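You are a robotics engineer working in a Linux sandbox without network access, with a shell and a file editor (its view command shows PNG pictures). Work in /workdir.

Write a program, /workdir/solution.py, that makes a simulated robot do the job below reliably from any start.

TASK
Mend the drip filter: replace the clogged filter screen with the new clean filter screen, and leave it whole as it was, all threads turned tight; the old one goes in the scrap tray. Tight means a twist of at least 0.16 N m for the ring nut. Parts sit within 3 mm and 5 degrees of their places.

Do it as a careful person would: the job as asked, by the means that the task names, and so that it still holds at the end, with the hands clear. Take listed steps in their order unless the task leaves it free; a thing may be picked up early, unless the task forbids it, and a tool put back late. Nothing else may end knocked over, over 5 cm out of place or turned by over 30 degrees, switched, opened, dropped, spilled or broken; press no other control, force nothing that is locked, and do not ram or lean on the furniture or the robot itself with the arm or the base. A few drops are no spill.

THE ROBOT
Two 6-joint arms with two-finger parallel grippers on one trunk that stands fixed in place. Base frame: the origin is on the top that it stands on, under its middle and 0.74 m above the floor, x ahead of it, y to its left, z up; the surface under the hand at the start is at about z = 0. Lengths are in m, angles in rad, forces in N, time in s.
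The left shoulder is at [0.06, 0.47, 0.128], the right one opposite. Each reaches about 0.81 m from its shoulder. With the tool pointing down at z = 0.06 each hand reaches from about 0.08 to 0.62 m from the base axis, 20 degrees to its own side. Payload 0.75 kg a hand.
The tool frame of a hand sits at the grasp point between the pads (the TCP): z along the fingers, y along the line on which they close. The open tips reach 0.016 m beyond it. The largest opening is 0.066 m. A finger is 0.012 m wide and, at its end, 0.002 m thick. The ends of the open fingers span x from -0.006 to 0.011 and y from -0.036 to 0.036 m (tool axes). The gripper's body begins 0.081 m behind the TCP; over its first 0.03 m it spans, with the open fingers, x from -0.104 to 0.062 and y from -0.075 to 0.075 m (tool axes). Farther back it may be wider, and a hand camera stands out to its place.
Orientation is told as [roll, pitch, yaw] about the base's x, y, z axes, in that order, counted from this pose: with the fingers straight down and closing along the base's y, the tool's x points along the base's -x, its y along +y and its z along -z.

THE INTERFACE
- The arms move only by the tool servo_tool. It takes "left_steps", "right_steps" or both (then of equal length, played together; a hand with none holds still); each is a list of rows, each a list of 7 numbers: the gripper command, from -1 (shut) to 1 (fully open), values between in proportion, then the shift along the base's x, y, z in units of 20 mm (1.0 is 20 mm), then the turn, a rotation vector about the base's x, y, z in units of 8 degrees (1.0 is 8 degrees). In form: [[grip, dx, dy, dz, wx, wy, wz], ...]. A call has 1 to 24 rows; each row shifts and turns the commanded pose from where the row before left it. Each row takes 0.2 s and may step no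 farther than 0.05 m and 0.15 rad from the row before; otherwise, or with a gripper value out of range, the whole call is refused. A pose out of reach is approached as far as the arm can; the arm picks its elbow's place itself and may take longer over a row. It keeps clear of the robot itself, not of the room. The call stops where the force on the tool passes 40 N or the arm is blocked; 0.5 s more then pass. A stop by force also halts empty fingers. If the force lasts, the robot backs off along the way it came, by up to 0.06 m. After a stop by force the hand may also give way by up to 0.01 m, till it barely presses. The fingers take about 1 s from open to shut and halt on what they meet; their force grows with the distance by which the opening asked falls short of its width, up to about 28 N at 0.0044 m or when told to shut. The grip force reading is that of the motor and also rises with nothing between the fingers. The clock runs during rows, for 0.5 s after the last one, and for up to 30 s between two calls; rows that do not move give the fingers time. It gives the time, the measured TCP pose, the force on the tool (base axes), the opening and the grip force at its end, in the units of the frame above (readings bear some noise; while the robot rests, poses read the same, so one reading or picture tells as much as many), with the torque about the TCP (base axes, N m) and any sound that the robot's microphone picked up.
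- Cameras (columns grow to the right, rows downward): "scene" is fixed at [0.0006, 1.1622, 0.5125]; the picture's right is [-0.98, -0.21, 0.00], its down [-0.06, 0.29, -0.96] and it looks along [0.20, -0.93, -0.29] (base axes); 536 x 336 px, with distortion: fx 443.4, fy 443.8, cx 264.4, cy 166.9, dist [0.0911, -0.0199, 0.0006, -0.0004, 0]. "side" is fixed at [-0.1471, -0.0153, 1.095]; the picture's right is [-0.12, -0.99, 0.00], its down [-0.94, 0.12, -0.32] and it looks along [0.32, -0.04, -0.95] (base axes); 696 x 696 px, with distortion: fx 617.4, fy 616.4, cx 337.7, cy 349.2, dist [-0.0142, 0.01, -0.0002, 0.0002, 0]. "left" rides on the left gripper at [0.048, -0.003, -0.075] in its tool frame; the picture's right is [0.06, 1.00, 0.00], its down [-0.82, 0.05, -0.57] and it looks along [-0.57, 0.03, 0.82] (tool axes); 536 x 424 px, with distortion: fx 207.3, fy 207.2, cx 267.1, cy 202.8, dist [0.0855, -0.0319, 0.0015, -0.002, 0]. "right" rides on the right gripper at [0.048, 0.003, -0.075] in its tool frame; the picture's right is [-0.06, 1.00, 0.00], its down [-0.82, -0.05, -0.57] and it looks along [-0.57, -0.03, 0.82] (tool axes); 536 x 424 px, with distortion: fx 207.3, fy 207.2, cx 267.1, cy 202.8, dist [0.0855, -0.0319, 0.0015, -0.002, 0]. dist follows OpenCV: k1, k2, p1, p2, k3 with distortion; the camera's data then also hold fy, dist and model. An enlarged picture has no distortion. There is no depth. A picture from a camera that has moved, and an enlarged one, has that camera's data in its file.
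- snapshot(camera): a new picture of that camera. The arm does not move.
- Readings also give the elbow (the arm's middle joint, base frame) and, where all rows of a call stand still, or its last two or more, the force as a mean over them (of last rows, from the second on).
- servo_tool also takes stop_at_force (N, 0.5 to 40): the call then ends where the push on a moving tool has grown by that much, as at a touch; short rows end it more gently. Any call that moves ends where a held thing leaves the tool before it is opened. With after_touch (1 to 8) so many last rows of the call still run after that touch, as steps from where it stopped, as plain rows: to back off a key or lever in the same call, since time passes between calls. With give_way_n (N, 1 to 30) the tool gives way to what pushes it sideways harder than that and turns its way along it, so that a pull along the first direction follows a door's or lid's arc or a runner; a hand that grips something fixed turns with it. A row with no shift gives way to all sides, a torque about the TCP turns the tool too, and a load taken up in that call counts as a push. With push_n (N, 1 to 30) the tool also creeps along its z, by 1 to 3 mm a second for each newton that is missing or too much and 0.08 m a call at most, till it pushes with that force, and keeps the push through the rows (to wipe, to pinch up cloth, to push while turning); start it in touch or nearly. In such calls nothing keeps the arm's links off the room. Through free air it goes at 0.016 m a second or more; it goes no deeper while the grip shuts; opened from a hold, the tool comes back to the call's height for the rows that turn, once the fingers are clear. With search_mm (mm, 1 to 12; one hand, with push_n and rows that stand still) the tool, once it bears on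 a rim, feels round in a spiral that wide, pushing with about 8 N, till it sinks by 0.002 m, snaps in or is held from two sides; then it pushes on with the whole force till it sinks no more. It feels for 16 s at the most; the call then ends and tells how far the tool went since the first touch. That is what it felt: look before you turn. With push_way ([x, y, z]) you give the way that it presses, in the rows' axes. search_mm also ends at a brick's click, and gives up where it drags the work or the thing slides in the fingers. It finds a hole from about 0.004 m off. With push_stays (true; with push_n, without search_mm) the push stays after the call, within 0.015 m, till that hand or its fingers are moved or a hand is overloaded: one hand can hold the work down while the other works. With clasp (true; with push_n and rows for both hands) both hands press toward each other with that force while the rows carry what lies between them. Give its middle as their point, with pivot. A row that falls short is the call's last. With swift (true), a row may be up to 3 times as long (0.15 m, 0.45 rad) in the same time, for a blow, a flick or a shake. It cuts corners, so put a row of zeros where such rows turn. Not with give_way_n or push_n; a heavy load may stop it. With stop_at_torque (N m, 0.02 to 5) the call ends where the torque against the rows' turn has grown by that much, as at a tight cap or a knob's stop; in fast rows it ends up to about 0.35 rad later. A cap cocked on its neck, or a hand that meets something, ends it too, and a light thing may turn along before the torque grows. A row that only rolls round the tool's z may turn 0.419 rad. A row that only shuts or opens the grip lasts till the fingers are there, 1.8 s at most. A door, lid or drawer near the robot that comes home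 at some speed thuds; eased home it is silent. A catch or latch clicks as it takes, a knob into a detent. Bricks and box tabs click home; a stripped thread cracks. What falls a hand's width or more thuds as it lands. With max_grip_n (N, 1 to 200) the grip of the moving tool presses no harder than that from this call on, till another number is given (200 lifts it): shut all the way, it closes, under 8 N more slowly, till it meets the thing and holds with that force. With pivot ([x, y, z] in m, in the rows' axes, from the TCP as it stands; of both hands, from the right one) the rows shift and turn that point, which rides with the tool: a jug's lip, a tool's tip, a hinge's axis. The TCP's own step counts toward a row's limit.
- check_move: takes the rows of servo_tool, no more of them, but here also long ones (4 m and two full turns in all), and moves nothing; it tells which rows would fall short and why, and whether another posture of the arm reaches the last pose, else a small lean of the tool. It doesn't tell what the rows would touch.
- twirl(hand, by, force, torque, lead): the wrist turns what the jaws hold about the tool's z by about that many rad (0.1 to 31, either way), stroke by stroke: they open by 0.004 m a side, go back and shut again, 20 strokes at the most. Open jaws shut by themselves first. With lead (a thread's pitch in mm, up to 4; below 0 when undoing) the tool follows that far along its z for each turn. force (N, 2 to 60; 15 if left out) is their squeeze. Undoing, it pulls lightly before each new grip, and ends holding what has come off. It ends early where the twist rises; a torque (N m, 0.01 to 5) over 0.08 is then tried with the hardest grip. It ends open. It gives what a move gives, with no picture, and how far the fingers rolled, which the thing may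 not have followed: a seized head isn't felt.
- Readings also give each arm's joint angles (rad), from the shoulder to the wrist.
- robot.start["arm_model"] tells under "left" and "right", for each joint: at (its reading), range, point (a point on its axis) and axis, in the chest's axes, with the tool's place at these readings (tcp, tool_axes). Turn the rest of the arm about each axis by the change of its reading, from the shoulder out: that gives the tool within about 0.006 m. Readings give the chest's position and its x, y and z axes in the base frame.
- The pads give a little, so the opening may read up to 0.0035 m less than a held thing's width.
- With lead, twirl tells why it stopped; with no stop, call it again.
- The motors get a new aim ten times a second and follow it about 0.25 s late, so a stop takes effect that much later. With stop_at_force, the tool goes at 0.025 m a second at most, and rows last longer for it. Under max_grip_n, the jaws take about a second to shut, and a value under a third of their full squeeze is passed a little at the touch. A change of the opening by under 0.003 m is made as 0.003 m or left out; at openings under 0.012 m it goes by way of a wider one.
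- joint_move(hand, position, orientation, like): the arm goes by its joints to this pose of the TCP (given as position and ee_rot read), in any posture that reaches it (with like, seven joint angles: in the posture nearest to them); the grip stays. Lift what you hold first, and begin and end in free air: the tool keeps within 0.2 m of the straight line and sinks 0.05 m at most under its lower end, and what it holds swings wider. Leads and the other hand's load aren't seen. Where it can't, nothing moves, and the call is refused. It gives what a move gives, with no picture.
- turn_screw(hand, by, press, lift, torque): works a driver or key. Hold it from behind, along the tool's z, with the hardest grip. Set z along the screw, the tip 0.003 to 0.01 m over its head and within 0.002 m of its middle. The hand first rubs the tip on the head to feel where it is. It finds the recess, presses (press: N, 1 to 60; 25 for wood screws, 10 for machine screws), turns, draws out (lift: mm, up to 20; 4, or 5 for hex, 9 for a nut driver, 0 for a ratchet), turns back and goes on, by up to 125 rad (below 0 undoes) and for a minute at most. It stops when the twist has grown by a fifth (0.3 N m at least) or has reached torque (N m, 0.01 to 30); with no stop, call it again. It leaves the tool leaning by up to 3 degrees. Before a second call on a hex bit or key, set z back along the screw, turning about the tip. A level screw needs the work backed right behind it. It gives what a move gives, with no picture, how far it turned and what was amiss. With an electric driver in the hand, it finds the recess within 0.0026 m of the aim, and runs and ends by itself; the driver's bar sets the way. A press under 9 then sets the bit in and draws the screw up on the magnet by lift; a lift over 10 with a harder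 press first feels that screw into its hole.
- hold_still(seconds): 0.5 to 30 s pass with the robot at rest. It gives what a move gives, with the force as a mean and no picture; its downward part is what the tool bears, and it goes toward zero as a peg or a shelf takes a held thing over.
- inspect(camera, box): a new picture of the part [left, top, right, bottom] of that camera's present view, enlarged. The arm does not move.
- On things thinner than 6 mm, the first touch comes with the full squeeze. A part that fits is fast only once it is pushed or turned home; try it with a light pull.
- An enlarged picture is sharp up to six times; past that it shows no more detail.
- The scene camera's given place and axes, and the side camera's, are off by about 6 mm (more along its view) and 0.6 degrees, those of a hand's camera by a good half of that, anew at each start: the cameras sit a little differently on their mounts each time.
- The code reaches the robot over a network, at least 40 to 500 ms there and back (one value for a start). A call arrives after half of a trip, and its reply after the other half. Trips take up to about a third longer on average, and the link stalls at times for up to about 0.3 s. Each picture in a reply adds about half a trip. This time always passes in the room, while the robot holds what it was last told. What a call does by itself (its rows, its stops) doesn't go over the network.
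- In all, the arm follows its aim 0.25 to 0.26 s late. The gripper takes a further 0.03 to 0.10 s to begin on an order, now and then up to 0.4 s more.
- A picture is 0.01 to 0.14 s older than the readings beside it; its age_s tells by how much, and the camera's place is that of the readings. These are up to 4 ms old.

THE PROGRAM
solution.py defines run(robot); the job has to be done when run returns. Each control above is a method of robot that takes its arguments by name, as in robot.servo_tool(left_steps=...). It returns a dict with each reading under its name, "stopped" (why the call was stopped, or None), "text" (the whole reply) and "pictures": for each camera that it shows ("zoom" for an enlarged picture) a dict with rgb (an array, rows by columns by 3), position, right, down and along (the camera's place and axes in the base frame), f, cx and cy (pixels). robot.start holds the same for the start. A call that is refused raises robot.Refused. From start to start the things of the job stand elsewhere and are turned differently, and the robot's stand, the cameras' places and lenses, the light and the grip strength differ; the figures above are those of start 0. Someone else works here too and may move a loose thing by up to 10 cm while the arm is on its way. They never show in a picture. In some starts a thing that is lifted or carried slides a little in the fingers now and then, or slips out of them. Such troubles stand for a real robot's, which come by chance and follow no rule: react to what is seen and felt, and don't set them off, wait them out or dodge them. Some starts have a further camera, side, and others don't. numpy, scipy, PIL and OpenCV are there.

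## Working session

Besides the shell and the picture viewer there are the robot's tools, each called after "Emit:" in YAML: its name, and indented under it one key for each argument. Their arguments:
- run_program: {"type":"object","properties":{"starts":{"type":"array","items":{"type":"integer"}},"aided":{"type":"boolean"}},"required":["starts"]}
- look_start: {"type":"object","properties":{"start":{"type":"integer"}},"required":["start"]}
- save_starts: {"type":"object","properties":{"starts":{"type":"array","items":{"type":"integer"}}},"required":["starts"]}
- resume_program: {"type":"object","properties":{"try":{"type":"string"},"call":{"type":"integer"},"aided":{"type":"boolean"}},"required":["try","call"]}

Start 0 reads:
t: 0.0
left_position: [0.2982, 0.2933, 0.3549]
left_ee_rot: [0.007, 0.011, 0.0]
left_force: [-0.3, -0.5, -0.9]
left_torque: [0.04, -0.03, 0.01]
left_width: 0.0659
left_gripper_force: 0.0
left_joint angles: [0.637, -0.115, 0.0, 1.267, 0.002, 2.002, 0.637]
left_elbow: [0.08, 0.4549, 0.433]
right_position: [0.3004, -0.4709, 0.325]
right_ee_rot: [-0.002, 0.012, 0.0]
right_force: [0.0, -0.2, -0.5]
right_torque: [0.0, -0.03, -0.02]
right_width: 0.0659
right_gripper_force: 0.2
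right_joint angles: [-0.002, -0.333, 0.0, 1.587, -0.002, 1.902, -0.003]
right_elbow: [0.0179, -0.47, 0.4311]
chest position: [-0.0001, 0.0001, 0.1278]
chest axes: [[1.0, 0.0, 0.0], [0.0, 1.0, 0.0], [0.0, 0.0, 1.0]]
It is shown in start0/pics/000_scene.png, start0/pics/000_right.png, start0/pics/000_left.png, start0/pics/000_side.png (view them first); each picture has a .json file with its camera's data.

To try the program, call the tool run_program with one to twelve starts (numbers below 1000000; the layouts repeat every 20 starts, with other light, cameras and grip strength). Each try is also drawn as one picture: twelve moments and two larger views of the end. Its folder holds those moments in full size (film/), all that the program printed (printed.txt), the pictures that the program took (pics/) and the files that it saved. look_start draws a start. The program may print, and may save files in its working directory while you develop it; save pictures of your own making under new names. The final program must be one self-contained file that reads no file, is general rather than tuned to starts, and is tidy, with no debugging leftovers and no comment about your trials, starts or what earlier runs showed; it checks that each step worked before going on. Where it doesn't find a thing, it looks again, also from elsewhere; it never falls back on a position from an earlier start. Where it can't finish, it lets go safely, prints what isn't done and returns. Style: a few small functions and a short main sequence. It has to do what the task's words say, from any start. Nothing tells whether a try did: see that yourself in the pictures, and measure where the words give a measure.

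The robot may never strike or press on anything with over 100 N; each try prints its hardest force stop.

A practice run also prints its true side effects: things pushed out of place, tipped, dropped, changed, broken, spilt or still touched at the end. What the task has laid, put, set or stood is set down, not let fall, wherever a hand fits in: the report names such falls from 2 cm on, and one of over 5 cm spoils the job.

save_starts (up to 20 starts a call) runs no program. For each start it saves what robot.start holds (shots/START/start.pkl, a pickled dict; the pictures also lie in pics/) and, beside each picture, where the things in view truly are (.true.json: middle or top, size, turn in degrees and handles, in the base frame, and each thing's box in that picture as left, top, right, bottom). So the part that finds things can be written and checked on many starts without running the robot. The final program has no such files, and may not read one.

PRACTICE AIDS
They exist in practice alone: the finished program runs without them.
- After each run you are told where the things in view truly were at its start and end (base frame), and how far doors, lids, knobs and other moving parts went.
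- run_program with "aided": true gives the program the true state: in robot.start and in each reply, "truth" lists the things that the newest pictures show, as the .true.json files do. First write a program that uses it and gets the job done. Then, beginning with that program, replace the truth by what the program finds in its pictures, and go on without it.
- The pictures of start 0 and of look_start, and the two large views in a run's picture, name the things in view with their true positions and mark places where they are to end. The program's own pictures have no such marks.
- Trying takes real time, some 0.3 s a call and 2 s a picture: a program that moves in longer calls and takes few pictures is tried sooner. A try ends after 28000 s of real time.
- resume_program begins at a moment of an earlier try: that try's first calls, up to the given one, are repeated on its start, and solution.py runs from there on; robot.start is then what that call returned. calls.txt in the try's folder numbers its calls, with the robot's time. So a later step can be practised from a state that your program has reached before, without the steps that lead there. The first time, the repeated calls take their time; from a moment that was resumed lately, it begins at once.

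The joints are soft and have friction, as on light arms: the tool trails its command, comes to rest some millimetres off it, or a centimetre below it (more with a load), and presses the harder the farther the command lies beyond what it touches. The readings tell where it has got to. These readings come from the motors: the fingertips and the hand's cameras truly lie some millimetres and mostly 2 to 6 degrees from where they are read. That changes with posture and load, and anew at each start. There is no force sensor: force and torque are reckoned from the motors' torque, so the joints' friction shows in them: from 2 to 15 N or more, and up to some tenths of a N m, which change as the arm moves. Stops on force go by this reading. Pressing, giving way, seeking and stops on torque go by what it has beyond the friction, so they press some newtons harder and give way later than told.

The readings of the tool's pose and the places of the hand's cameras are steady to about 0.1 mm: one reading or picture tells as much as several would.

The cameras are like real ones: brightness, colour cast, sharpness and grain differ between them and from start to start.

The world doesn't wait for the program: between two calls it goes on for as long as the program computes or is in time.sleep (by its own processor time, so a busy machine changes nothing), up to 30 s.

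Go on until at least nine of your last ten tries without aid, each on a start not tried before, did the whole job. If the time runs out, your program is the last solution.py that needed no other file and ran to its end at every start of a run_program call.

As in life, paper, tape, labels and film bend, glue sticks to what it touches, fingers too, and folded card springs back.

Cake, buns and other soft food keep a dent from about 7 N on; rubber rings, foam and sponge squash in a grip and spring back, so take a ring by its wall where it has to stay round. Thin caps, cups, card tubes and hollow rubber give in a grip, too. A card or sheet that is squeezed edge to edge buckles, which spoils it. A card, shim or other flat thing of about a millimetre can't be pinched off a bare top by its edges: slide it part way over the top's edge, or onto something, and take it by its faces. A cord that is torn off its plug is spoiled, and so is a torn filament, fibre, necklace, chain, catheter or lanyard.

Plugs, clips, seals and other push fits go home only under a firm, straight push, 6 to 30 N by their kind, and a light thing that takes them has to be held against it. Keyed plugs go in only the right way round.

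```bash
cd /workdir; ls -laR . | head -50; cat start0/pics/*.json | head -150
```

```text
.:
total 16
drwxr-xr-x  4 agent agent 4096 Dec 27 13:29 .
drwxr-xr-x 22 root  root  4096 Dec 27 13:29 ..
drwxr-xr-x  2 agent agent 4096 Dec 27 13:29 pics
drwxr-xr-x  3 agent agent 4096 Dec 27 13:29 start0

./pics:
total 8
drwxr-xr-x 2 agent agent 4096 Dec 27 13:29 .
drwxr-xr-x 4 agent agent 4096 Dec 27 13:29 ..

./start0:
total 12
drwxr-xr-x 3 agent agent 4096 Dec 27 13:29 .
drwxr-xr-x 4 agent agent 4096 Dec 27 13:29 ..
drwxr-xr-x 2 agent agent 4096 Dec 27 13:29 pics

./start0/pics:
total 1824
drwxr-xr-x 2 agent agent   4096 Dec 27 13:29 .
drwxr-xr-x 3 agent agent   4096 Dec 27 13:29 ..
-rw-r--r-- 1 agent agent    276 Jan  1  1970 000_left.json
-rw-r--r-- 1 agent agent 365047 Jan  1  1970 000_left.png
-rw-r--r-- 1 agent agent    279 Jan  1  1970 000_right.json
-rw-r--r-- 1 agent agent 288474 Jan  1  1970 000_right.png
-rw-r--r-- 1 agent agent    277 Jan  1  1970 000_scene.json
-rw-r--r-- 1 agent agent 319031 Jan  1  1970 000_scene.png
-rw-r--r-- 1 agent agent    275 Jan  1  1970 000_side.json
-rw-r--r-- 1 agent agent 862443 Jan  1  1970 000_side.png
{"position": [0.2516, 0.2897, 0.4286], "right": [-0.0599, 0.9982, 0.0057], "down": [0.8226, 0.0461, 0.5667], "along": [0.5655, 0.0386, -0.8239], "f": 207.3, "cx": 267.1, "cy": 202.8, "fy": 207.2, "dist": [0.0855, -0.0319, 0.0015, -0.002, 0], "model": "radial", "age_s": 0.016}{"position": [0.2529, -0.4681, 0.4012], "right": [0.0588, 0.9982, -0.0039], "down": [0.8239, -0.0464, 0.5649], "along": [0.5637, -0.0365, -0.8251], "f": 207.3, "cx": 267.1, "cy": 202.8, "fy": 207.2, "dist": [0.0855, -0.0319, 0.0015, -0.002, 0], "model": "radial", "age_s": 0.015}{"position": [0.0006, 1.1622, 0.5125], "right": [-0.9771, -0.213, 0.0], "down": [-0.0623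, 0.2857, -0.9563], "along": [0.2036, -0.9344, -0.2924], "f": 443.4, "cx": 264.4, "cy": 166.9, "fy": 443.8, "dist": [0.0911, -0.0199, 0.0006, -0.0004, 0], "model": "radial", "age_s": 0.033}{"position": [-0.1471, -0.0153, 1.095], "right": [-0.1232, -0.9924, 0.0], "down": [-0.9386, 0.1165, -0.3247], "along": [0.3222, -0.04, -0.9458], "f": 617.4, "cx": 337.7, "cy": 349.2, "fy": 616.4, "dist": [-0.0142, 0.01, -0.0002, 0.0002, 0], "model": "radial", "age_s": 0.035}
```

View /workdir/start0/pics/000_scene.png

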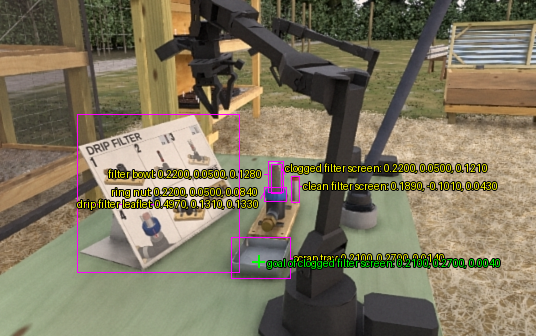

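View /workdir/start0/pics/000_right.png

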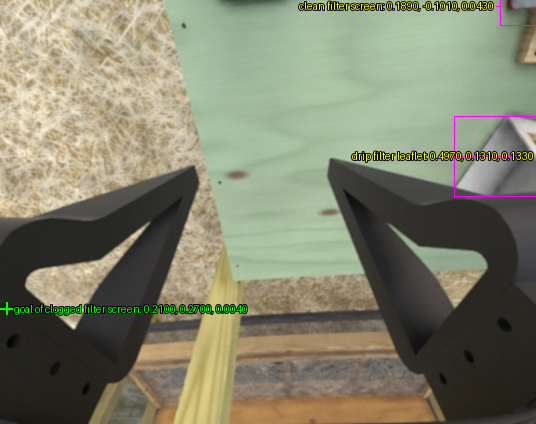

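View /workdir/start0/pics/000_left.png

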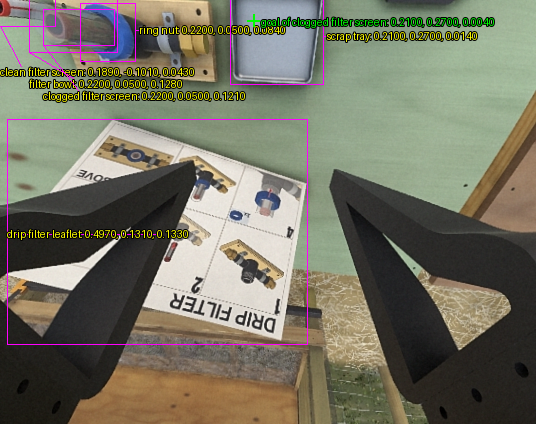

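View /workdir/start0/pics/000_side.png

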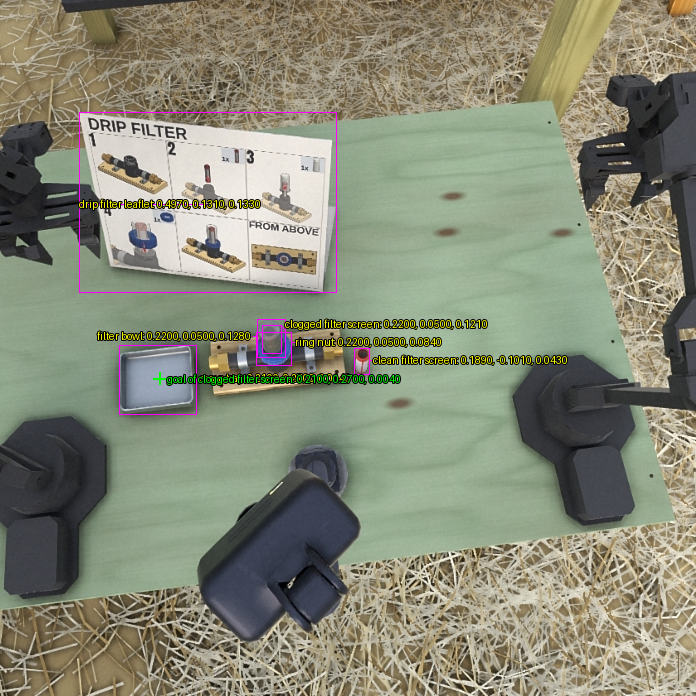

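Emit:
save_starts:
  starts: [0,1,2,3,4,5,6,7,8,9,10,11,12,13,14,15,16,17,18,19]

```text
shots/0: start.pkl, pics/000_scene.true.json, pics/000_right.true.json, pics/000_left.true.json, pics/000_side.true.json
shots/1: start.pkl, pics/000_scene.true.json, pics/000_right.true.json, pics/000_left.true.json, pics/000_side.true.json
shots/2: start.pkl, pics/000_scene.true.json, pics/000_right.true.json, pics/000_left.true.json, pics/000_side.true.json
shots/3: start.pkl, pics/000_scene.true.json, pics/000_right.true.json, pics/000_left.true.json, pics/000_side.true.json
shots/4: start.pkl, pics/000_scene.true.json, pics/000_right.true.json, pics/000_left.true.json, pics/000_side.true.json
shots/5: start.pkl, pics/000_scene.true.json, pics/000_right.true.json, pics/000_left.true.json, pics/000_side.true.json
shots/6: start.pkl, pics/000_scene.true.json, pics/000_right.true.json, pics/000_left.true.json, pics/000_side.true.json
shots/7: start.pkl, pics/000_scene.true.json, pics/000_right.true.json, pics/000_left.true.json, pics/000_side.true.json
shots/8: start.pkl, pics/000_scene.true.json, pics/000_right.true.json, pics/000_left.true.json, pics/000_side.true.json
shots/9: start.pkl, pics/000_scene.true.json, pics/000_right.true.json, pics/000_left.true.json, pics/000_side.true.json
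shots/10: start.pkl, pics/000_scene.true.json, pics/000_right.true.json, pics/000_left.true.json, pics/000_side.true.json
shots/11: start.pkl, pics/000_scene.true.json, pics/000_right.true.json, pics/000_left.true.json, pics/000_side.true.json
shots/12: start.pkl, pics/000_scene.true.json, pics/000_right.true.json, pics/000_left.true.json, pics/000_side.true.json
shots/13: start.pkl, pics/000_scene.true.json, pics/000_right.true.json, pics/000_left.true.json, pics/000_side.true.json
shots/14: start.pkl, pics/000_scene.true.json, pics/000_right.true.json, pics/000_left.true.json, pics/000_side.true.json
shots/15: start.pkl, pics/000_scene.true.json, pics/000_right.true.json, pics/000_left.true.json, pics/000_side.true.json
shots/16: start.pkl, pics/000_scene.true.json, pics/000_right.true.json, pics/000_left.true.json, pics/000_side.true.json
shots/17: start.pkl, pics/000_scene.true.json, pics/000_right.true.json, pics/000_left.true.json, pics/000_side.true.json
shots/18: start.pkl, pics/000_scene.true.json, pics/000_right.true.json, pics/000_left.true.json, pics/000_side.true.json
shots/19: start.pkl, pics/000_scene.true.json, pics/000_right.true.json, pics/000_left.true.json, pics/000_side.true.json
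```

```bash
cd /workdir; ls -R shots | head -40; python3 -c "import cv2, scipy, sys; print(cv2.__version__, scipy.__version__, sys.version)"; nproc; free -g; pip list 2>/dev/null
```

```text
shots:
0
1
10
11
12
13
14
15
16
17
18
19
2
3
4
5
6
7
8
9

shots/0:
pics
start.pkl

shots/0/pics:
000_left.json
000_left.png
000_left.true.json
000_right.json
000_right.png
000_right.true.json
000_scene.json
000_scene.png
000_scene.true.json
000_side.json
000_side.png
000_side.true.json

4.12.0 1.16.1 3.13.15 (main, Aug  5 2026, 12:25:43) [GCC 15.3.0]
2
               total        used        free      shared  buff/cache   available
Mem:               3           0           3           0           0           3
Swap:              0           0           0
```

```bash
cd /workdir; cat shots/0/pics/000_side.true.json; echo; python3 -c "
import pickle,numpy as np
s=pickle.load(open('shots/0/start.pkl','rb'))
for k,v in s.items():
    if k=='pictures':
        for c,p in v.items(): print(c,{a:(b if a!='rgb' else b.shape) for a,b in p.items()})
    else: print(k,v)
"
python3 - <<'E'
import json,glob
for i in range(20):
    T={}
    for f in glob.glob(f'/workdir/shots/{i}/pics/*.true.json'):
        d=json.load(open(f))
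        print(i,f,type(d),len(d)) if i==0 else None
E
```

```text
{"time_s": 0.0, "things": [{"name": "clean filter screen", "centre": [0.189, -0.101, 0.043], "size": [0.024, 0.024, 0.085], "yaw": 174.0, "tilt": 0, "foot_top_z": [0.0, 0.085], "box": [354, 348, 369, 374]}, {"name": "filter bowl", "centre": [0.22, 0.05, 0.128], "size": [0.047, 0.047, 0.084], "yaw": -90.0, "tilt": 0, "foot_top_z": [0.086, 0.17], "box": [257, 319, 285, 357]}, {"name": "ring nut", "centre": [0.22, 0.05, 0.084], "size": [0.059, 0.059, 0.02], "yaw": -90.0, "tilt": 0, "foot_top_z": [0.074, 0.094], "box": [256, 332, 291, 365]}, {"name": "clogged filter screen", "centre": [0.22, 0.05, 0.121], "size": [0.024, 0.024, 0.085], "yaw": -90.0, "tilt": 0, "foot_top_z": [0.078, 0.163], "box": [262, 325, 281, 353]}, {"name": "scrap tray", "top": [0.21, 0.27, 0.004], "size": [0.124, 0.104], "yaw": -90.0}, {"name": "scrap tray", "centre": [0.21, 0.27, 0.014], "size": [0.13, 0.11, 0.028], "yaw": -90.0, "tilt": 0, "foot_top_z": [0.0, 0.028], "box": [119, 345, 196, 414]}, {"name": "drip filter leaflet", "centre": [0.497, 0.131, 0.133], "size": [0.42, 0.193, 0.265], "yaw": -105.0, "tilt": 0, "foot_top_z": [0.0, 0.265], "box": [79, 112, 336, 292]}]}
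stopped None
text t: 0.0
left_position: [0.2982, 0.2933, 0.3549]
left_ee_rot: [0.007, 0.011, 0.0]
left_force: [-0.3, -0.5, -0.9]
left_torque: [0.04, -0.03, 0.01]
left_width: 0.0659
left_gripper_force: 0.0
left_joint angles: [0.637, -0.115, 0.0, 1.267, 0.002, 2.002, 0.637]
left_elbow: [0.08, 0.4549, 0.433]
right_position: [0.3004, -0.4709, 0.325]
right_ee_rot: [-0.002, 0.012, 0.0]
right_force: [0.0, -0.2, -0.5]
right_torque: [0.0, -0.03, -0.02]
right_width: 0.0659
right_gripper_force: 0.2
right_joint angles: [-0.002, -0.333, 0.0, 1.587, -0.002, 1.902, -0.003]
right_elbow: [0.0179, -0.47, 0.4311]
chest position: [-0.0001, 0.0001, 0.1278]
chest axes: [[1.0, 0.0, 0.0], [0.0, 1.0, 0.0], [0.0, 0.0, 1.0]]
t 0.0
left_position [0.2982, 0.2933, 0.3549]
left_ee_rot [0.007, 0.011, 0.0]
left_force [-0.3, -0.5, -0.9]
left_torque [0.04, -0.03, 0.01]
left_width 0.0659
left_gripper_force 0.0
left_joint angles [0.637, -0.115, 0.0, 1.267, 0.002, 2.002, 0.637]
left_elbow [0.08, 0.4549, 0.433]
right_position [0.3004, -0.4709, 0.325]
right_ee_rot [-0.002, 0.012, 0.0]
right_force [0.0, -0.2, -0.5]
right_torque [0.0, -0.03, -0.02]
right_width 0.0659
right_gripper_force 0.2
right_joint angles [-0.002, -0.333, 0.0, 1.587, -0.002, 1.902, -0.003]
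right_elbow [0.0179, -0.47, 0.4311]
chest position [-0.0001, 0.0001, 0.1278]
chest axes [[1.0, 0.0, 0.0], [0.0, 1.0, 0.0], [0.0, 0.0, 1.0]]
scene {'position': array([6.0000e-04, 1.1622e+00, 5.1250e-01]), 'right': array([-0.9771, -0.213 ,  0.    ]), 'down': array([-0.0623,  0.2857, -0.9563]), 'along': array([ 0.2036, -0.9344, -0.2924]), 'f': 443.4, 'cx': 264.4, 'cy': 166.9, 'fy': 443.8, 'dist': array([ 0.0911, -0.0199,  0.0006, -0.0004,  0.    ]), 'model': 'radial', 'age_s': 0.033, 'rgb': (336, 536, 3)}
right {'position': array([ 0.2529, -0.4681,  0.4012]), 'right': array([ 0.0588,  0.9982, -0.0039]), 'down': array([ 0.8239, -0.0464,  0.5649]), 'along': array([ 0.5637, -0.0365, -0.8251]), 'f': 207.3, 'cx': 267.1, 'cy': 202.8, 'fy': 207.2, 'dist': array([ 0.0855, -0.0319,  0.0015, -0.002 ,  0.    ]), 'model': 'radial', 'age_s': 0.015, 'rgb': (424, 536, 3)}
left {'position': array([0.2516, 0.2897, 0.4286]), 'right': array([-0.0599,  0.9982,  0.0057]), 'down': array([0.8226, 0.0461, 0.5667]), 'along': array([ 0.5655,  0.0386, -0.8239]), 'f': 207.3, 'cx': 267.1, 'cy': 202.8, 'fy': 207.2, 'dist': array([ 0.0855, -0.0319,  0.0015, -0.002 ,  0.    ]), 'model': 'radial', 'age_s': 0.016, 'rgb': (424, 536, 3)}
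side {'position': array([-0.1471, -0.0153,  1.095 ]), 'right': array([-0.1232, -0.9924,  0.    ]), 'down': array([-0.9386,  0.1165, -0.3247]), 'along': array([ 0.3222, -0.04  , -0.9458]), 'f': 617.4, 'cx': 337.7, 'cy': 349.2, 'fy': 616.4, 'dist': array([-0.0142,  0.01  , -0.0002,  0.0002,  0.    ]), 'model': 'radial', 'age_s': 0.035, 'rgb': (696, 696, 3)}
arm_model {'left': {'at': [0.6367, -0.11449, 0.0, 1.26781, 0.00209, 2.00137, 0.63652], 'range': [[-3.05433, 3.05433], [-1.81514, 1.22173], [0.0, 0.0], [0.03491, 3.10669], [-3.05433, 3.05433], [-1.8326, 2.19911], [-3.05433, 3.05433]], 'point': [[0.06, 0.47, -0.048], [0.06, 0.47, 0.0], [0.06, 0.47, 0.0], [0.08, 0.4552, 0.3049], [0.227, 0.3465, 0.386], [0.3005, 0.2922, 0.4265], [0.2993, 0.2928, 0.3218]], 'axis': [[0.0, 0.0, -1.0], [0.5946, 0.804, 0.0], [0.0, 0.0, 0.0], [0.5946, 0.804, 0.0], [-0.735, 0.5435, -0.4055], [0.5953, 0.8035, -0.0019], [0.0116, -0.0063, 0.9999]], 'slides': [False, False, False, False, False, False, False], 'tcp': [0.2982, 0.2934, 0.2268], 'tool_axes': [[-0.9999, 0.0002, 0.0108], [0.0002, 1.0, 0.0063], [-0.0108, 0.0063, -0.9999]]}, 'right': {'at': [-0.00157, -0.33336, 0.0, 1.58685, -0.00209, 1.90189, -0.00367], 'range': [[-3.05433, 3.05433], [-1.81514, 1.22173], [0.0, 0.0], [0.03491, 3.10669], [-3.05433, 3.05433], [-1.8326, 2.19911], [-3.05433, 3.05433]], 'point': [[0.06, -0.47, -0.048], [0.06, -0.47, 0.0], [0.06, -0.47, 0.0], [0.0181, -0.4699, 0.303], [0.2081, -0.4702, 0.3654], [0.3031, -0.4704, 0.3966], [0.3017, -0.4706, 0.2919]], 'axis': [[0.0, 0.0, 1.0], [0.0016, 1.0, 0.0], [0.0, 0.0, 0.0], [0.0016, 1.0, 0.0], [0.95, -0.0015, 0.3121], [0.0023, 1.0, -0.002], [-0.0137, -0.0019, -0.9999]], 'slides': [False, False, False, False, False, False, False], 'tcp': [0.3004, -0.4708, 0.1969], 'tool_axes': [[-0.9999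, -0.0005, 0.0129], [-0.0006, 1.0, -0.0019], [-0.0129, -0.0019, -0.9999]]}}
0 /workdir/shots/0/pics/000_side.true.json <class 'dict'> 2
0 /workdir/shots/0/pics/000_scene.true.json <class 'dict'> 2
0 /workdir/shots/0/pics/000_right.true.json <class 'dict'> 2
0 /workdir/shots/0/pics/000_left.true.json <class 'dict'> 2
```

```bash
cd /workdir; python3 - <<'E'
import json,glob,pickle
for i in range(20):
    T={}
    for f in glob.glob(f'/workdir/shots/{i}/pics/*.true.json'):
        d=json.load(open(f))
        for t in d['things']:
            if 'centre' in t: T[t['name']]=t
    s=pickle.load(open(f'shots/{i}/start.pkl','rb'))
    print(i,list(s['pictures']), s['left_position'],s['right_position'], s['arm_model']['left']['point'][0],s['chest position'], s['pictures']['scene']['position'], s['pictures']['side']['position'] if 'side' in s['pictures'] else None)
    for n,t in sorted(T.items()): print('    ',n,t['centre'],t['size'],t['yaw'],t['foot_top_z'])
E
```

```text
0 ['scene', 'right', 'left', 'side'] [0.2982, 0.2933, 0.3549] [0.3004, -0.4709, 0.325] [0.06, 0.47, -0.048] [-0.0001, 0.0001, 0.1278] [6.0000e-04 1.1622e+00 5.1250e-01] [-0.1471 -0.0153  1.095 ]
     clean filter screen [0.189, -0.101, 0.043] [0.024, 0.024, 0.085] 174.0 [0.0, 0.085]
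     clogged filter screen [0.22, 0.05, 0.121] [0.024, 0.024, 0.085] -90.0 [0.078, 0.163]
     drip filter leaflet [0.497, 0.131, 0.133] [0.42, 0.193, 0.265] -105.0 [0.0, 0.265]
     filter bowl [0.22, 0.05, 0.128] [0.047, 0.047, 0.084] -90.0 [0.086, 0.17]
     ring nut [0.22, 0.05, 0.084] [0.059, 0.059, 0.02] -90.0 [0.074, 0.094]
     scrap tray [0.21, 0.27, 0.014] [0.13, 0.11, 0.028] -90.0 [0.0, 0.028]
1 ['scene', 'right', 'left', 'side'] [0.3008, 0.1863, 0.3441] [0.2691, -0.1049, 0.3195] [0.06, 0.47, -0.048] [-0.0, -0.0001, 0.1279] [-0.2185 -0.4301  0.4143] [0.1769 0.1413 0.9986]
     clean filter screen [0.429, -0.016, 0.043] [0.024, 0.024, 0.085] -171.0 [0.0, 0.085]
     clogged filter screen [0.32, 0.0, 0.121] [0.024, 0.024, 0.085] -90.0 [0.078, 0.163]
     filter bowl [0.32, 0.0, 0.128] [0.047, 0.047, 0.084] -90.0 [0.086, 0.17]
     ring nut [0.32, 0.0, 0.084] [0.059, 0.059, 0.02] -90.0 [0.074, 0.094]
     scrap tray [0.31, 0.22, 0.014] [0.13, 0.11, 0.028] -90.0 [0.0, 0.028]
2 ['scene', 'right', 'left', 'side'] [0.2884, 0.2052, 0.3204] [0.2772, -0.0809, 0.3189] [0.06, 0.47, -0.048] [0.0001, 0.0, 0.128] [-0.7038  0.9221  0.4902] [-0.0699 -0.1544  1.0444]
     clean filter screen [0.034, -0.098, 0.043] [0.024, 0.024, 0.085] 19.0 [0.0, 0.085]
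     clogged filter screen [0.17, 0.0, 0.121] [0.024, 0.024, 0.085] -90.0 [0.078, 0.163]
     drip filter leaflet [0.466, -0.039, 0.133] [0.42, 0.193, 0.265] -95.0 [0.0, 0.265]
     filter bowl [0.17, 0.0, 0.128] [0.047, 0.047, 0.084] -90.0 [0.086, 0.17]
     ring nut [0.17, 0.0, 0.084] [0.059, 0.059, 0.02] -90.0 [0.074, 0.094]
     scrap tray [0.16, 0.22, 0.014] [0.13, 0.11, 0.028] -90.0 [0.0, 0.028]
3 ['scene', 'right', 'left', 'side'] [0.2746, 0.2239, 0.3201] [0.3008, -0.4695, 0.3253] [0.06, 0.47, -0.048] [-0.0, -0.0002, 0.128] [-0.4774 -0.6966  0.4885] [ 0.185  -0.321   1.1396]
     clean filter screen [0.3, 0.027, 0.043] [0.024, 0.024, 0.085] -123.0 [0.0, 0.085]
     clogged filter screen [0.22, 0.05, 0.121] [0.024, 0.024, 0.085] -90.0 [0.078, 0.163]
     drip filter leaflet [0.479, 0.178, 0.133] [0.42, 0.193, 0.265] -94.0 [0.0, 0.265]
     filter bowl [0.22, 0.05, 0.128] [0.047, 0.047, 0.084] -90.0 [0.086, 0.17]
     ring nut [0.22, 0.05, 0.084] [0.059, 0.059, 0.02] -90.0 [0.074, 0.094]
     scrap tray [0.21, 0.27, 0.014] [0.13, 0.11, 0.028] -90.0 [0.0, 0.028]
4 ['scene', 'right', 'left', 'side'] [0.2765, 0.0835, 0.3194] [0.2679, -0.1072, 0.3193] [0.06, 0.47, -0.048] [-0.0, 0.0, 0.1279] [-0.4078 -0.4311  0.4579] [-0.0444  0.192   0.9968]
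     clean filter screen [0.185, -0.094, 0.043] [0.024, 0.024, 0.085] 92.0 [0.0, 0.085]
     clogged filter screen [0.32, -0.05, 0.121] [0.024, 0.024, 0.085] -90.0 [0.078, 0.163]
     drip filter leaflet [0.577, 0.025, 0.133] [0.42, 0.193, 0.265] -107.0 [0.0, 0.265]
     filter bowl [0.32, -0.05, 0.128] [0.047, 0.047, 0.084] -90.0 [0.086, 0.17]
     ring nut [0.32, -0.05, 0.084] [0.059, 0.059, 0.02] -90.0 [0.074, 0.094]
     scrap tray [0.31, 0.17, 0.014] [0.13, 0.11, 0.028] -90.0 [0.0, 0.028]
5 ['scene', 'right', 'left', 'side'] [0.2791, 0.3127, 0.3625] [0.301, -0.4694, 0.3256] [0.06, 0.47, -0.048] [0.0002, -0.0001, 0.1279] [-0.2808  0.716   0.4397] [-0.1059 -0.1935  1.104 ]
     clean filter screen [0.081, -0.059, 0.043] [0.024, 0.024, 0.085] -158.0 [0.0, 0.085]
     clogged filter screen [0.17, 0.05, 0.121] [0.024, 0.024, 0.085] -90.0 [0.078, 0.163]
     filter bowl [0.17, 0.05, 0.128] [0.047, 0.047, 0.084] -90.0 [0.086, 0.17]
     ring nut [0.17, 0.05, 0.084] [0.059, 0.059, 0.02] -90.0 [0.074, 0.094]
     scrap tray [0.16, 0.27, 0.014] [0.13, 0.11, 0.028] -90.0 [0.0, 0.028]
6 ['scene', 'right', 'left', 'side'] [0.2685, 0.2309, 0.3201] [0.3007, -0.4703, 0.3251] [0.06, 0.47, -0.048] [-0.0, -0.0, 0.1279] [-0.3364  0.5957  0.595 ] [-0.0836 -0.1008  1.1058]
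     clean filter screen [0.215, -0.085, 0.043] [0.024, 0.024, 0.085] -83.0 [0.0, 0.085]
     clogged filter screen [0.27, 0.1, 0.121] [0.024, 0.024, 0.085] -90.0 [0.078, 0.163]
     drip filter leaflet [0.59, 0.113, 0.133] [0.42, 0.193, 0.265] -86.0 [0.0, 0.265]
     filter bowl [0.27, 0.1, 0.128] [0.047, 0.047, 0.084] -90.0 [0.086, 0.17]
     ring nut [0.27, 0.1, 0.084] [0.059, 0.059, 0.02] -90.0 [0.074, 0.094]
     scrap tray [0.26, 0.32, 0.014] [0.13, 0.11, 0.028] -90.0 [0.0, 0.028]
7 ['scene', 'right', 'left', 'side'] [0.2873, 0.2063, 0.3201] [0.3008, -0.4704, 0.3251] [0.06, 0.47, -0.048] [0.0001, -0.0001, 0.128] [-0.3682 -0.7791  0.5714] [-0.2105 -0.2342  1.078 ]
     clean filter screen [0.082, -0.19, 0.043] [0.024, 0.024, 0.085] -159.0 [0.0, 0.085]
     clogged filter screen [0.22, 0.05, 0.121] [0.024, 0.024, 0.085] -90.0 [0.078, 0.163]
     drip filter leaflet [0.417, 0.069, 0.133] [0.42, 0.193, 0.265] -100.0 [0.0, 0.265]
     filter bowl [0.22, 0.05, 0.128] [0.047, 0.047, 0.084] -90.0 [0.086, 0.17]
     ring nut [0.22, 0.05, 0.084] [0.059, 0.059, 0.02] -90.0 [0.074, 0.094]
     scrap tray [0.21, 0.27, 0.014] [0.13, 0.11, 0.028] -90.0 [0.0, 0.028]
8 ['scene', 'right', 'left', 'side'] [0.3004, 0.4699, 0.3248] [0.3066, -0.1743, 0.3195] [0.06, 0.47, -0.048] [0.0001, 0.0001, 0.1281] [-0.5508  0.667   0.3725] [ 0.062  -0.029   1.1731]
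     clean filter screen [0.105, -0.25, 0.043] [0.024, 0.024, 0.085] 131.0 [0.0, 0.085]
     clogged filter screen [0.32, -0.05, 0.121] [0.024, 0.024, 0.085] -90.0 [0.078, 0.163]
     drip filter leaflet [0.624, 0.05, 0.133] [0.42, 0.193, 0.265] -82.0 [0.0, 0.265]
     filter bowl [0.32, -0.05, 0.128] [0.047, 0.047, 0.084] -90.0 [0.086, 0.17]
     ring nut [0.32, -0.05, 0.084] [0.059, 0.059, 0.02] -90.0 [0.074, 0.094]
     scrap tray [0.31, 0.17, 0.014] [0.13, 0.11, 0.028] -90.0 [0.0, 0.028]
9 ['scene', 'right', 'left', 'side'] [0.2935, 0.1978, 0.3205] [0.2789, -0.0771, 0.3191] [0.06, 0.47, -0.048] [0.0, -0.0, 0.1281] [-0.3758 -0.5116  0.4079] [-0.0422  0.2554  1.009 ]
     clean filter screen [0.098, -0.05, 0.043] [0.024, 0.024, 0.085] -24.0 [0.0, 0.085]
     clogged filter screen [0.17, 0.0, 0.121] [0.024, 0.024, 0.085] -90.0 [0.078, 0.163]
     drip filter leaflet [0.472, 0.056, 0.133] [0.42, 0.193, 0.265] -109.0 [0.0, 0.265]
     filter bowl [0.17, 0.0, 0.128] [0.047, 0.047, 0.084] -90.0 [0.086, 0.17]
     ring nut [0.17, 0.0, 0.084] [0.059, 0.059, 0.02] -90.0 [0.074, 0.094]
     scrap tray [0.16, 0.22, 0.014] [0.13, 0.11, 0.028] -90.0 [0.0, 0.028]
10 ['scene', 'right', 'left', 'side'] [0.3012, 0.2914, 0.3535] [0.3005, -0.4697, 0.3251] [0.06, 0.47, -0.048] [-0.0002, -0.0, 0.1279] [-0.4296 -0.7695  0.3874] [-0.0951  0.0485  1.1065]
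     clean filter screen [0.043, -0.081, 0.043] [0.024, 0.024, 0.085] 74.0 [0.0, 0.085]
     clogged filter screen [0.17, 0.05, 0.121] [0.024, 0.024, 0.085] -90.0 [0.078, 0.163]
     filter bowl [0.17, 0.05, 0.128] [0.047, 0.047, 0.084] -90.0 [0.086, 0.17]
     ring nut [0.17, 0.05, 0.084] [0.059, 0.059, 0.02] -90.0 [0.074, 0.094]
     scrap tray [0.16, 0.27, 0.014] [0.13, 0.11, 0.028] -90.0 [0.0, 0.028]
11 ['scene', 'right', 'left', 'side'] [0.2626, 0.1203, 0.3195] [0.2631, -0.1191, 0.3195] [0.06, 0.47, -0.048] [-0.0001, -0.0, 0.128] [-0.306  -0.4979  0.5375] [-0.1236  0.1839  1.3213]
     clean filter screen [0.283, -0.247, 0.043] [0.024, 0.024, 0.085] -141.0 [0.0, 0.085]
     clogged filter screen [0.27, 0.0, 0.121] [0.024, 0.024, 0.085] -90.0 [0.078, 0.163]
     drip filter leaflet [0.527, 0.056, 0.133] [0.42, 0.193, 0.265] -106.0 [0.0, 0.265]
     filter bowl [0.27, 0.0, 0.128] [0.047, 0.047, 0.084] -90.0 [0.086, 0.17]
     ring nut [0.27, 0.0, 0.084] [0.059, 0.059, 0.02] -90.0 [0.074, 0.094]
     scrap tray [0.26, 0.22, 0.014] [0.13, 0.11, 0.028] -90.0 [0.0, 0.028]
12 ['scene', 'right', 'left', 'side'] [0.2701, 0.1035, 0.3195] [0.2579, -0.1299, 0.3196] [0.06, 0.47, -0.048] [-0.0002, -0.0001, 0.1279] [-0.136  -0.7503  0.4419] [-0.0827  0.0412  1.0153]
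     clean filter screen [0.242, -0.006, 0.043] [0.024, 0.024, 0.085] -121.0 [0.0, 0.085]
     clogged filter screen [0.17, -0.05, 0.121] [0.024, 0.024, 0.085] -90.0 [0.078, 0.163]
     drip filter leaflet [0.386, -0.11, 0.133] [0.42, 0.193, 0.265] -92.0 [0.0, 0.265]
     filter bowl [0.17, -0.05, 0.128] [0.047, 0.047, 0.084] -90.0 [0.086, 0.17]
     ring nut [0.17, -0.05, 0.084] [0.059, 0.059, 0.02] -90.0 [0.074, 0.094]
     scrap tray [0.16, 0.17, 0.014] [0.13, 0.11, 0.028] -90.0 [0.0, 0.028]
13 ['scene', 'right', 'left', 'side'] [0.2708, 0.1004, 0.3198] [0.3045, -0.179, 0.3198] [0.06, 0.47, -0.048] [-0.0001, -0.0001, 0.1281] [0.1736 0.7718 0.4422] [ 0.0529 -0.0434  0.9853]
     clean filter screen [0.356, -0.13, 0.043] [0.024, 0.024, 0.085] -5.0 [0.0, 0.085]
     clogged filter screen [0.27, -0.05, 0.121] [0.024, 0.024, 0.085] -90.0 [0.078, 0.163]
     drip filter leaflet [0.571, 0.001, 0.133] [0.42, 0.193, 0.265] -96.0 [0.0, 0.265]
     filter bowl [0.27, -0.05, 0.128] [0.047, 0.047, 0.084] -90.0 [0.086, 0.17]
     ring nut [0.27, -0.05, 0.084] [0.059, 0.059, 0.02] -90.0 [0.074, 0.094]
     scrap tray [0.26, 0.17, 0.014] [0.13, 0.11, 0.028] -90.0 [0.0, 0.028]
14 ['scene', 'right', 'left', 'side'] [0.2935, 0.1991, 0.3474] [0.3007, -0.4698, 0.3252] [0.06, 0.47, -0.048] [0.0002, 0.0, 0.128] [ 0.0193 -0.9083  0.5855] [-0.0718  0.0237  1.1006]
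     clean filter screen [0.036, -0.083, 0.043] [0.024, 0.024, 0.085] 168.0 [0.0, 0.085]
     clogged filter screen [0.22, 0.0, 0.121] [0.024, 0.024, 0.085] -90.0 [0.078, 0.163]
     drip filter leaflet [0.496, -0.068, 0.133] [0.42, 0.193, 0.265] -87.0 [0.0, 0.265]
     filter bowl [0.22, 0.0, 0.128] [0.047, 0.047, 0.084] -90.0 [0.086, 0.17]
     ring nut [0.22, 0.0, 0.084] [0.059, 0.059, 0.02] -90.0 [0.074, 0.094]
     scrap tray [0.21, 0.22, 0.014] [0.13, 0.11, 0.028] -90.0 [0.0, 0.028]
15 ['scene', 'right', 'left', 'side'] [0.2545, 0.1371, 0.3195] [0.2783, -0.0781, 0.3189] [0.06, 0.47, -0.048] [-0.0001, -0.0, 0.1281] [-0.3945 -0.4369  0.5309] [0.0077 0.0022 1.0267]
     clean filter screen [0.147, 0.061, 0.043] [0.024, 0.024, 0.085] -66.0 [0.0, 0.085]
     clogged filter screen [0.27, 0.0, 0.121] [0.024, 0.024, 0.085] -90.0 [0.078, 0.163]
     drip filter leaflet [0.519, -0.034, 0.133] [0.42, 0.193, 0.265] -100.0 [0.0, 0.265]
     filter bowl [0.27, 0.0, 0.128] [0.047, 0.047, 0.084] -90.0 [0.086, 0.17]
     ring nut [0.27, 0.0, 0.084] [0.059, 0.059, 0.02] -90.0 [0.074, 0.094]
     scrap tray [0.26, 0.22, 0.014] [0.13, 0.11, 0.028] -90.0 [0.0, 0.028]
16 ['scene', 'right', 'left', 'side'] [0.3005, 0.4707, 0.3246] [0.2699, -0.2286, 0.3204] [0.06, 0.47, -0.048] [0.0001, -0.0, 0.1279] [-0.2612 -0.4368  0.5821] [0.0939 0.2801 1.0596]
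     clean filter screen [0.327, -0.243, 0.043] [0.024, 0.024, 0.085] -5.0 [0.0, 0.085]
     clogged filter screen [0.32, -0.1, 0.121] [0.024, 0.024, 0.085] -90.0 [0.078, 0.163]
     filter bowl [0.32, -0.1, 0.128] [0.047, 0.047, 0.084] -90.0 [0.086, 0.17]
     ring nut [0.32, -0.1, 0.084] [0.059, 0.059, 0.02] -90.0 [0.074, 0.094]
17 ['scene', 'right', 'left', 'side'] [0.31, 0.171, 0.3192] [0.2719, -0.0962, 0.3194] [0.06, 0.47, -0.048] [0.0001, -0.0001, 0.128] [-0.4299 -0.5562  0.4035] [-0.1572  0.0724  1.0056]
     clean filter screen [0.093, -0.205, 0.043] [0.024, 0.024, 0.085] -120.0 [0.0, 0.085]
     clogged filter screen [0.27, 0.0, 0.121] [0.024, 0.024, 0.085] -90.0 [0.078, 0.163]
     drip filter leaflet [0.489, 0.012, 0.133] [0.42, 0.193, 0.265] -89.0 [0.0, 0.265]
     filter bowl [0.27, 0.0, 0.128] [0.047, 0.047, 0.084] -90.0 [0.086, 0.17]
     ring nut [0.27, 0.0, 0.084] [0.059, 0.059, 0.02] -90.0 [0.074, 0.094]
     scrap tray [0.26, 0.22, 0.014] [0.13, 0.11, 0.028] -90.0 [0.0, 0.028]
18 ['scene', 'right', 'left', 'side'] [0.2762, 0.2214, 0.3202] [0.3007, -0.4694, 0.3247] [0.06, 0.47, -0.048] [-0.0001, 0.0, 0.128] [-0.3045  0.6398  0.5458] [ 0.0503 -0.1019  1.1425]
     clean filter screen [0.344, -0.057, 0.043] [0.024, 0.024, 0.085] -98.0 [0.0, 0.085]
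     clogged filter screen [0.32, 0.1, 0.121] [0.024, 0.024, 0.085] -90.0 [0.078, 0.163]
     drip filter leaflet [0.519, -0.031, 0.133] [0.42, 0.193, 0.265] -88.0 [0.0, 0.265]
     filter bowl [0.32, 0.1, 0.128] [0.047, 0.047, 0.084] -90.0 [0.086, 0.17]
     ring nut [0.32, 0.1, 0.084] [0.059, 0.059, 0.02] -90.0 [0.074, 0.094]
     scrap tray [0.31, 0.32, 0.014] [0.13, 0.11, 0.028] -90.0 [0.0, 0.028]
19 ['scene', 'right', 'left', 'side'] [0.2674, 0.1092, 0.3195] [0.2674, -0.1081, 0.3192] [0.06, 0.47, -0.048] [-0.0001, -0.0001, 0.128] [-0.2072 -0.6229  0.4458] [-0.0131 -0.1251  0.9961]
     clean filter screen [0.388, -0.079, 0.043] [0.024, 0.024, 0.085] 58.0 [0.0, 0.085]
     clogged filter screen [0.32, 0.0, 0.121] [0.024, 0.024, 0.085] -90.0 [0.078, 0.163]
     drip filter leaflet [0.57, -0.112, 0.133] [0.42, 0.193, 0.265] -94.0 [0.0, 0.265]
     filter bowl [0.32, 0.0, 0.128] [0.047, 0.047, 0.084] -90.0 [0.086, 0.17]
     ring nut [0.32, 0.0, 0.084] [0.059, 0.059, 0.02] -90.0 [0.074, 0.094]
     scrap tray [0.31, 0.22, 0.014] [0.13, 0.11, 0.028] -90.0 [0.0, 0.028]
```

```bash
cd /workdir; mkdir -p v; python3 - <<'E'
import cv2,numpy as np
def mont(ims,n):
    h=max(i.shape[0] for i in ims); w=max(i.shape[1] for i in ims)
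    rows=[]
    for r in range(0,len(ims),n):
        row=[cv2.copyMakeBorder(i,0,h-i.shape[0],0,w-i.shape[1],0) for i in ims[r:r+n]]
        while len(row)<n: row.append(np.zeros((h,w,3),np.uint8))
        rows.append(np.hstack(row))
    return np.vstack(rows)
for cam in ['side','scene']:
    ims=[cv2.imread(f'shots/{i}/pics/000_{cam}.png') for i in range(20)]
    print([i.shape for i in ims])
    ims=[cv2.resize(i,(400,int(400*i.shape[0]/i.shape[1])),interpolation=cv2.INTER_AREA) for i in ims]
    cv2.imwrite(f'v/{cam}.png',mont(ims,5))
E
```

```text
[(696, 696, 3), (696, 696, 3), (696, 696, 3), (696, 696, 3), (696, 696, 3), (696, 696, 3), (696, 696, 3), (696, 696, 3), (696, 696, 3), (696, 696, 3), (696, 696, 3), (696, 696, 3), (696, 696, 3), (696, 696, 3), (696, 696, 3), (696, 696, 3), (696, 696, 3), (696, 696, 3), (696, 696, 3), (696, 696, 3)]
[(336, 536, 3), (336, 536, 3), (336, 536, 3), (336, 536, 3), (336, 536, 3), (336, 536, 3), (336, 536, 3), (336, 536, 3), (336, 536, 3), (336, 536, 3), (336, 536, 3), (336, 536, 3), (336, 536, 3), (336, 536, 3), (336, 536, 3), (336, 536, 3), (336, 536, 3), (336, 536, 3), (336, 536, 3), (336, 536, 3)]
```

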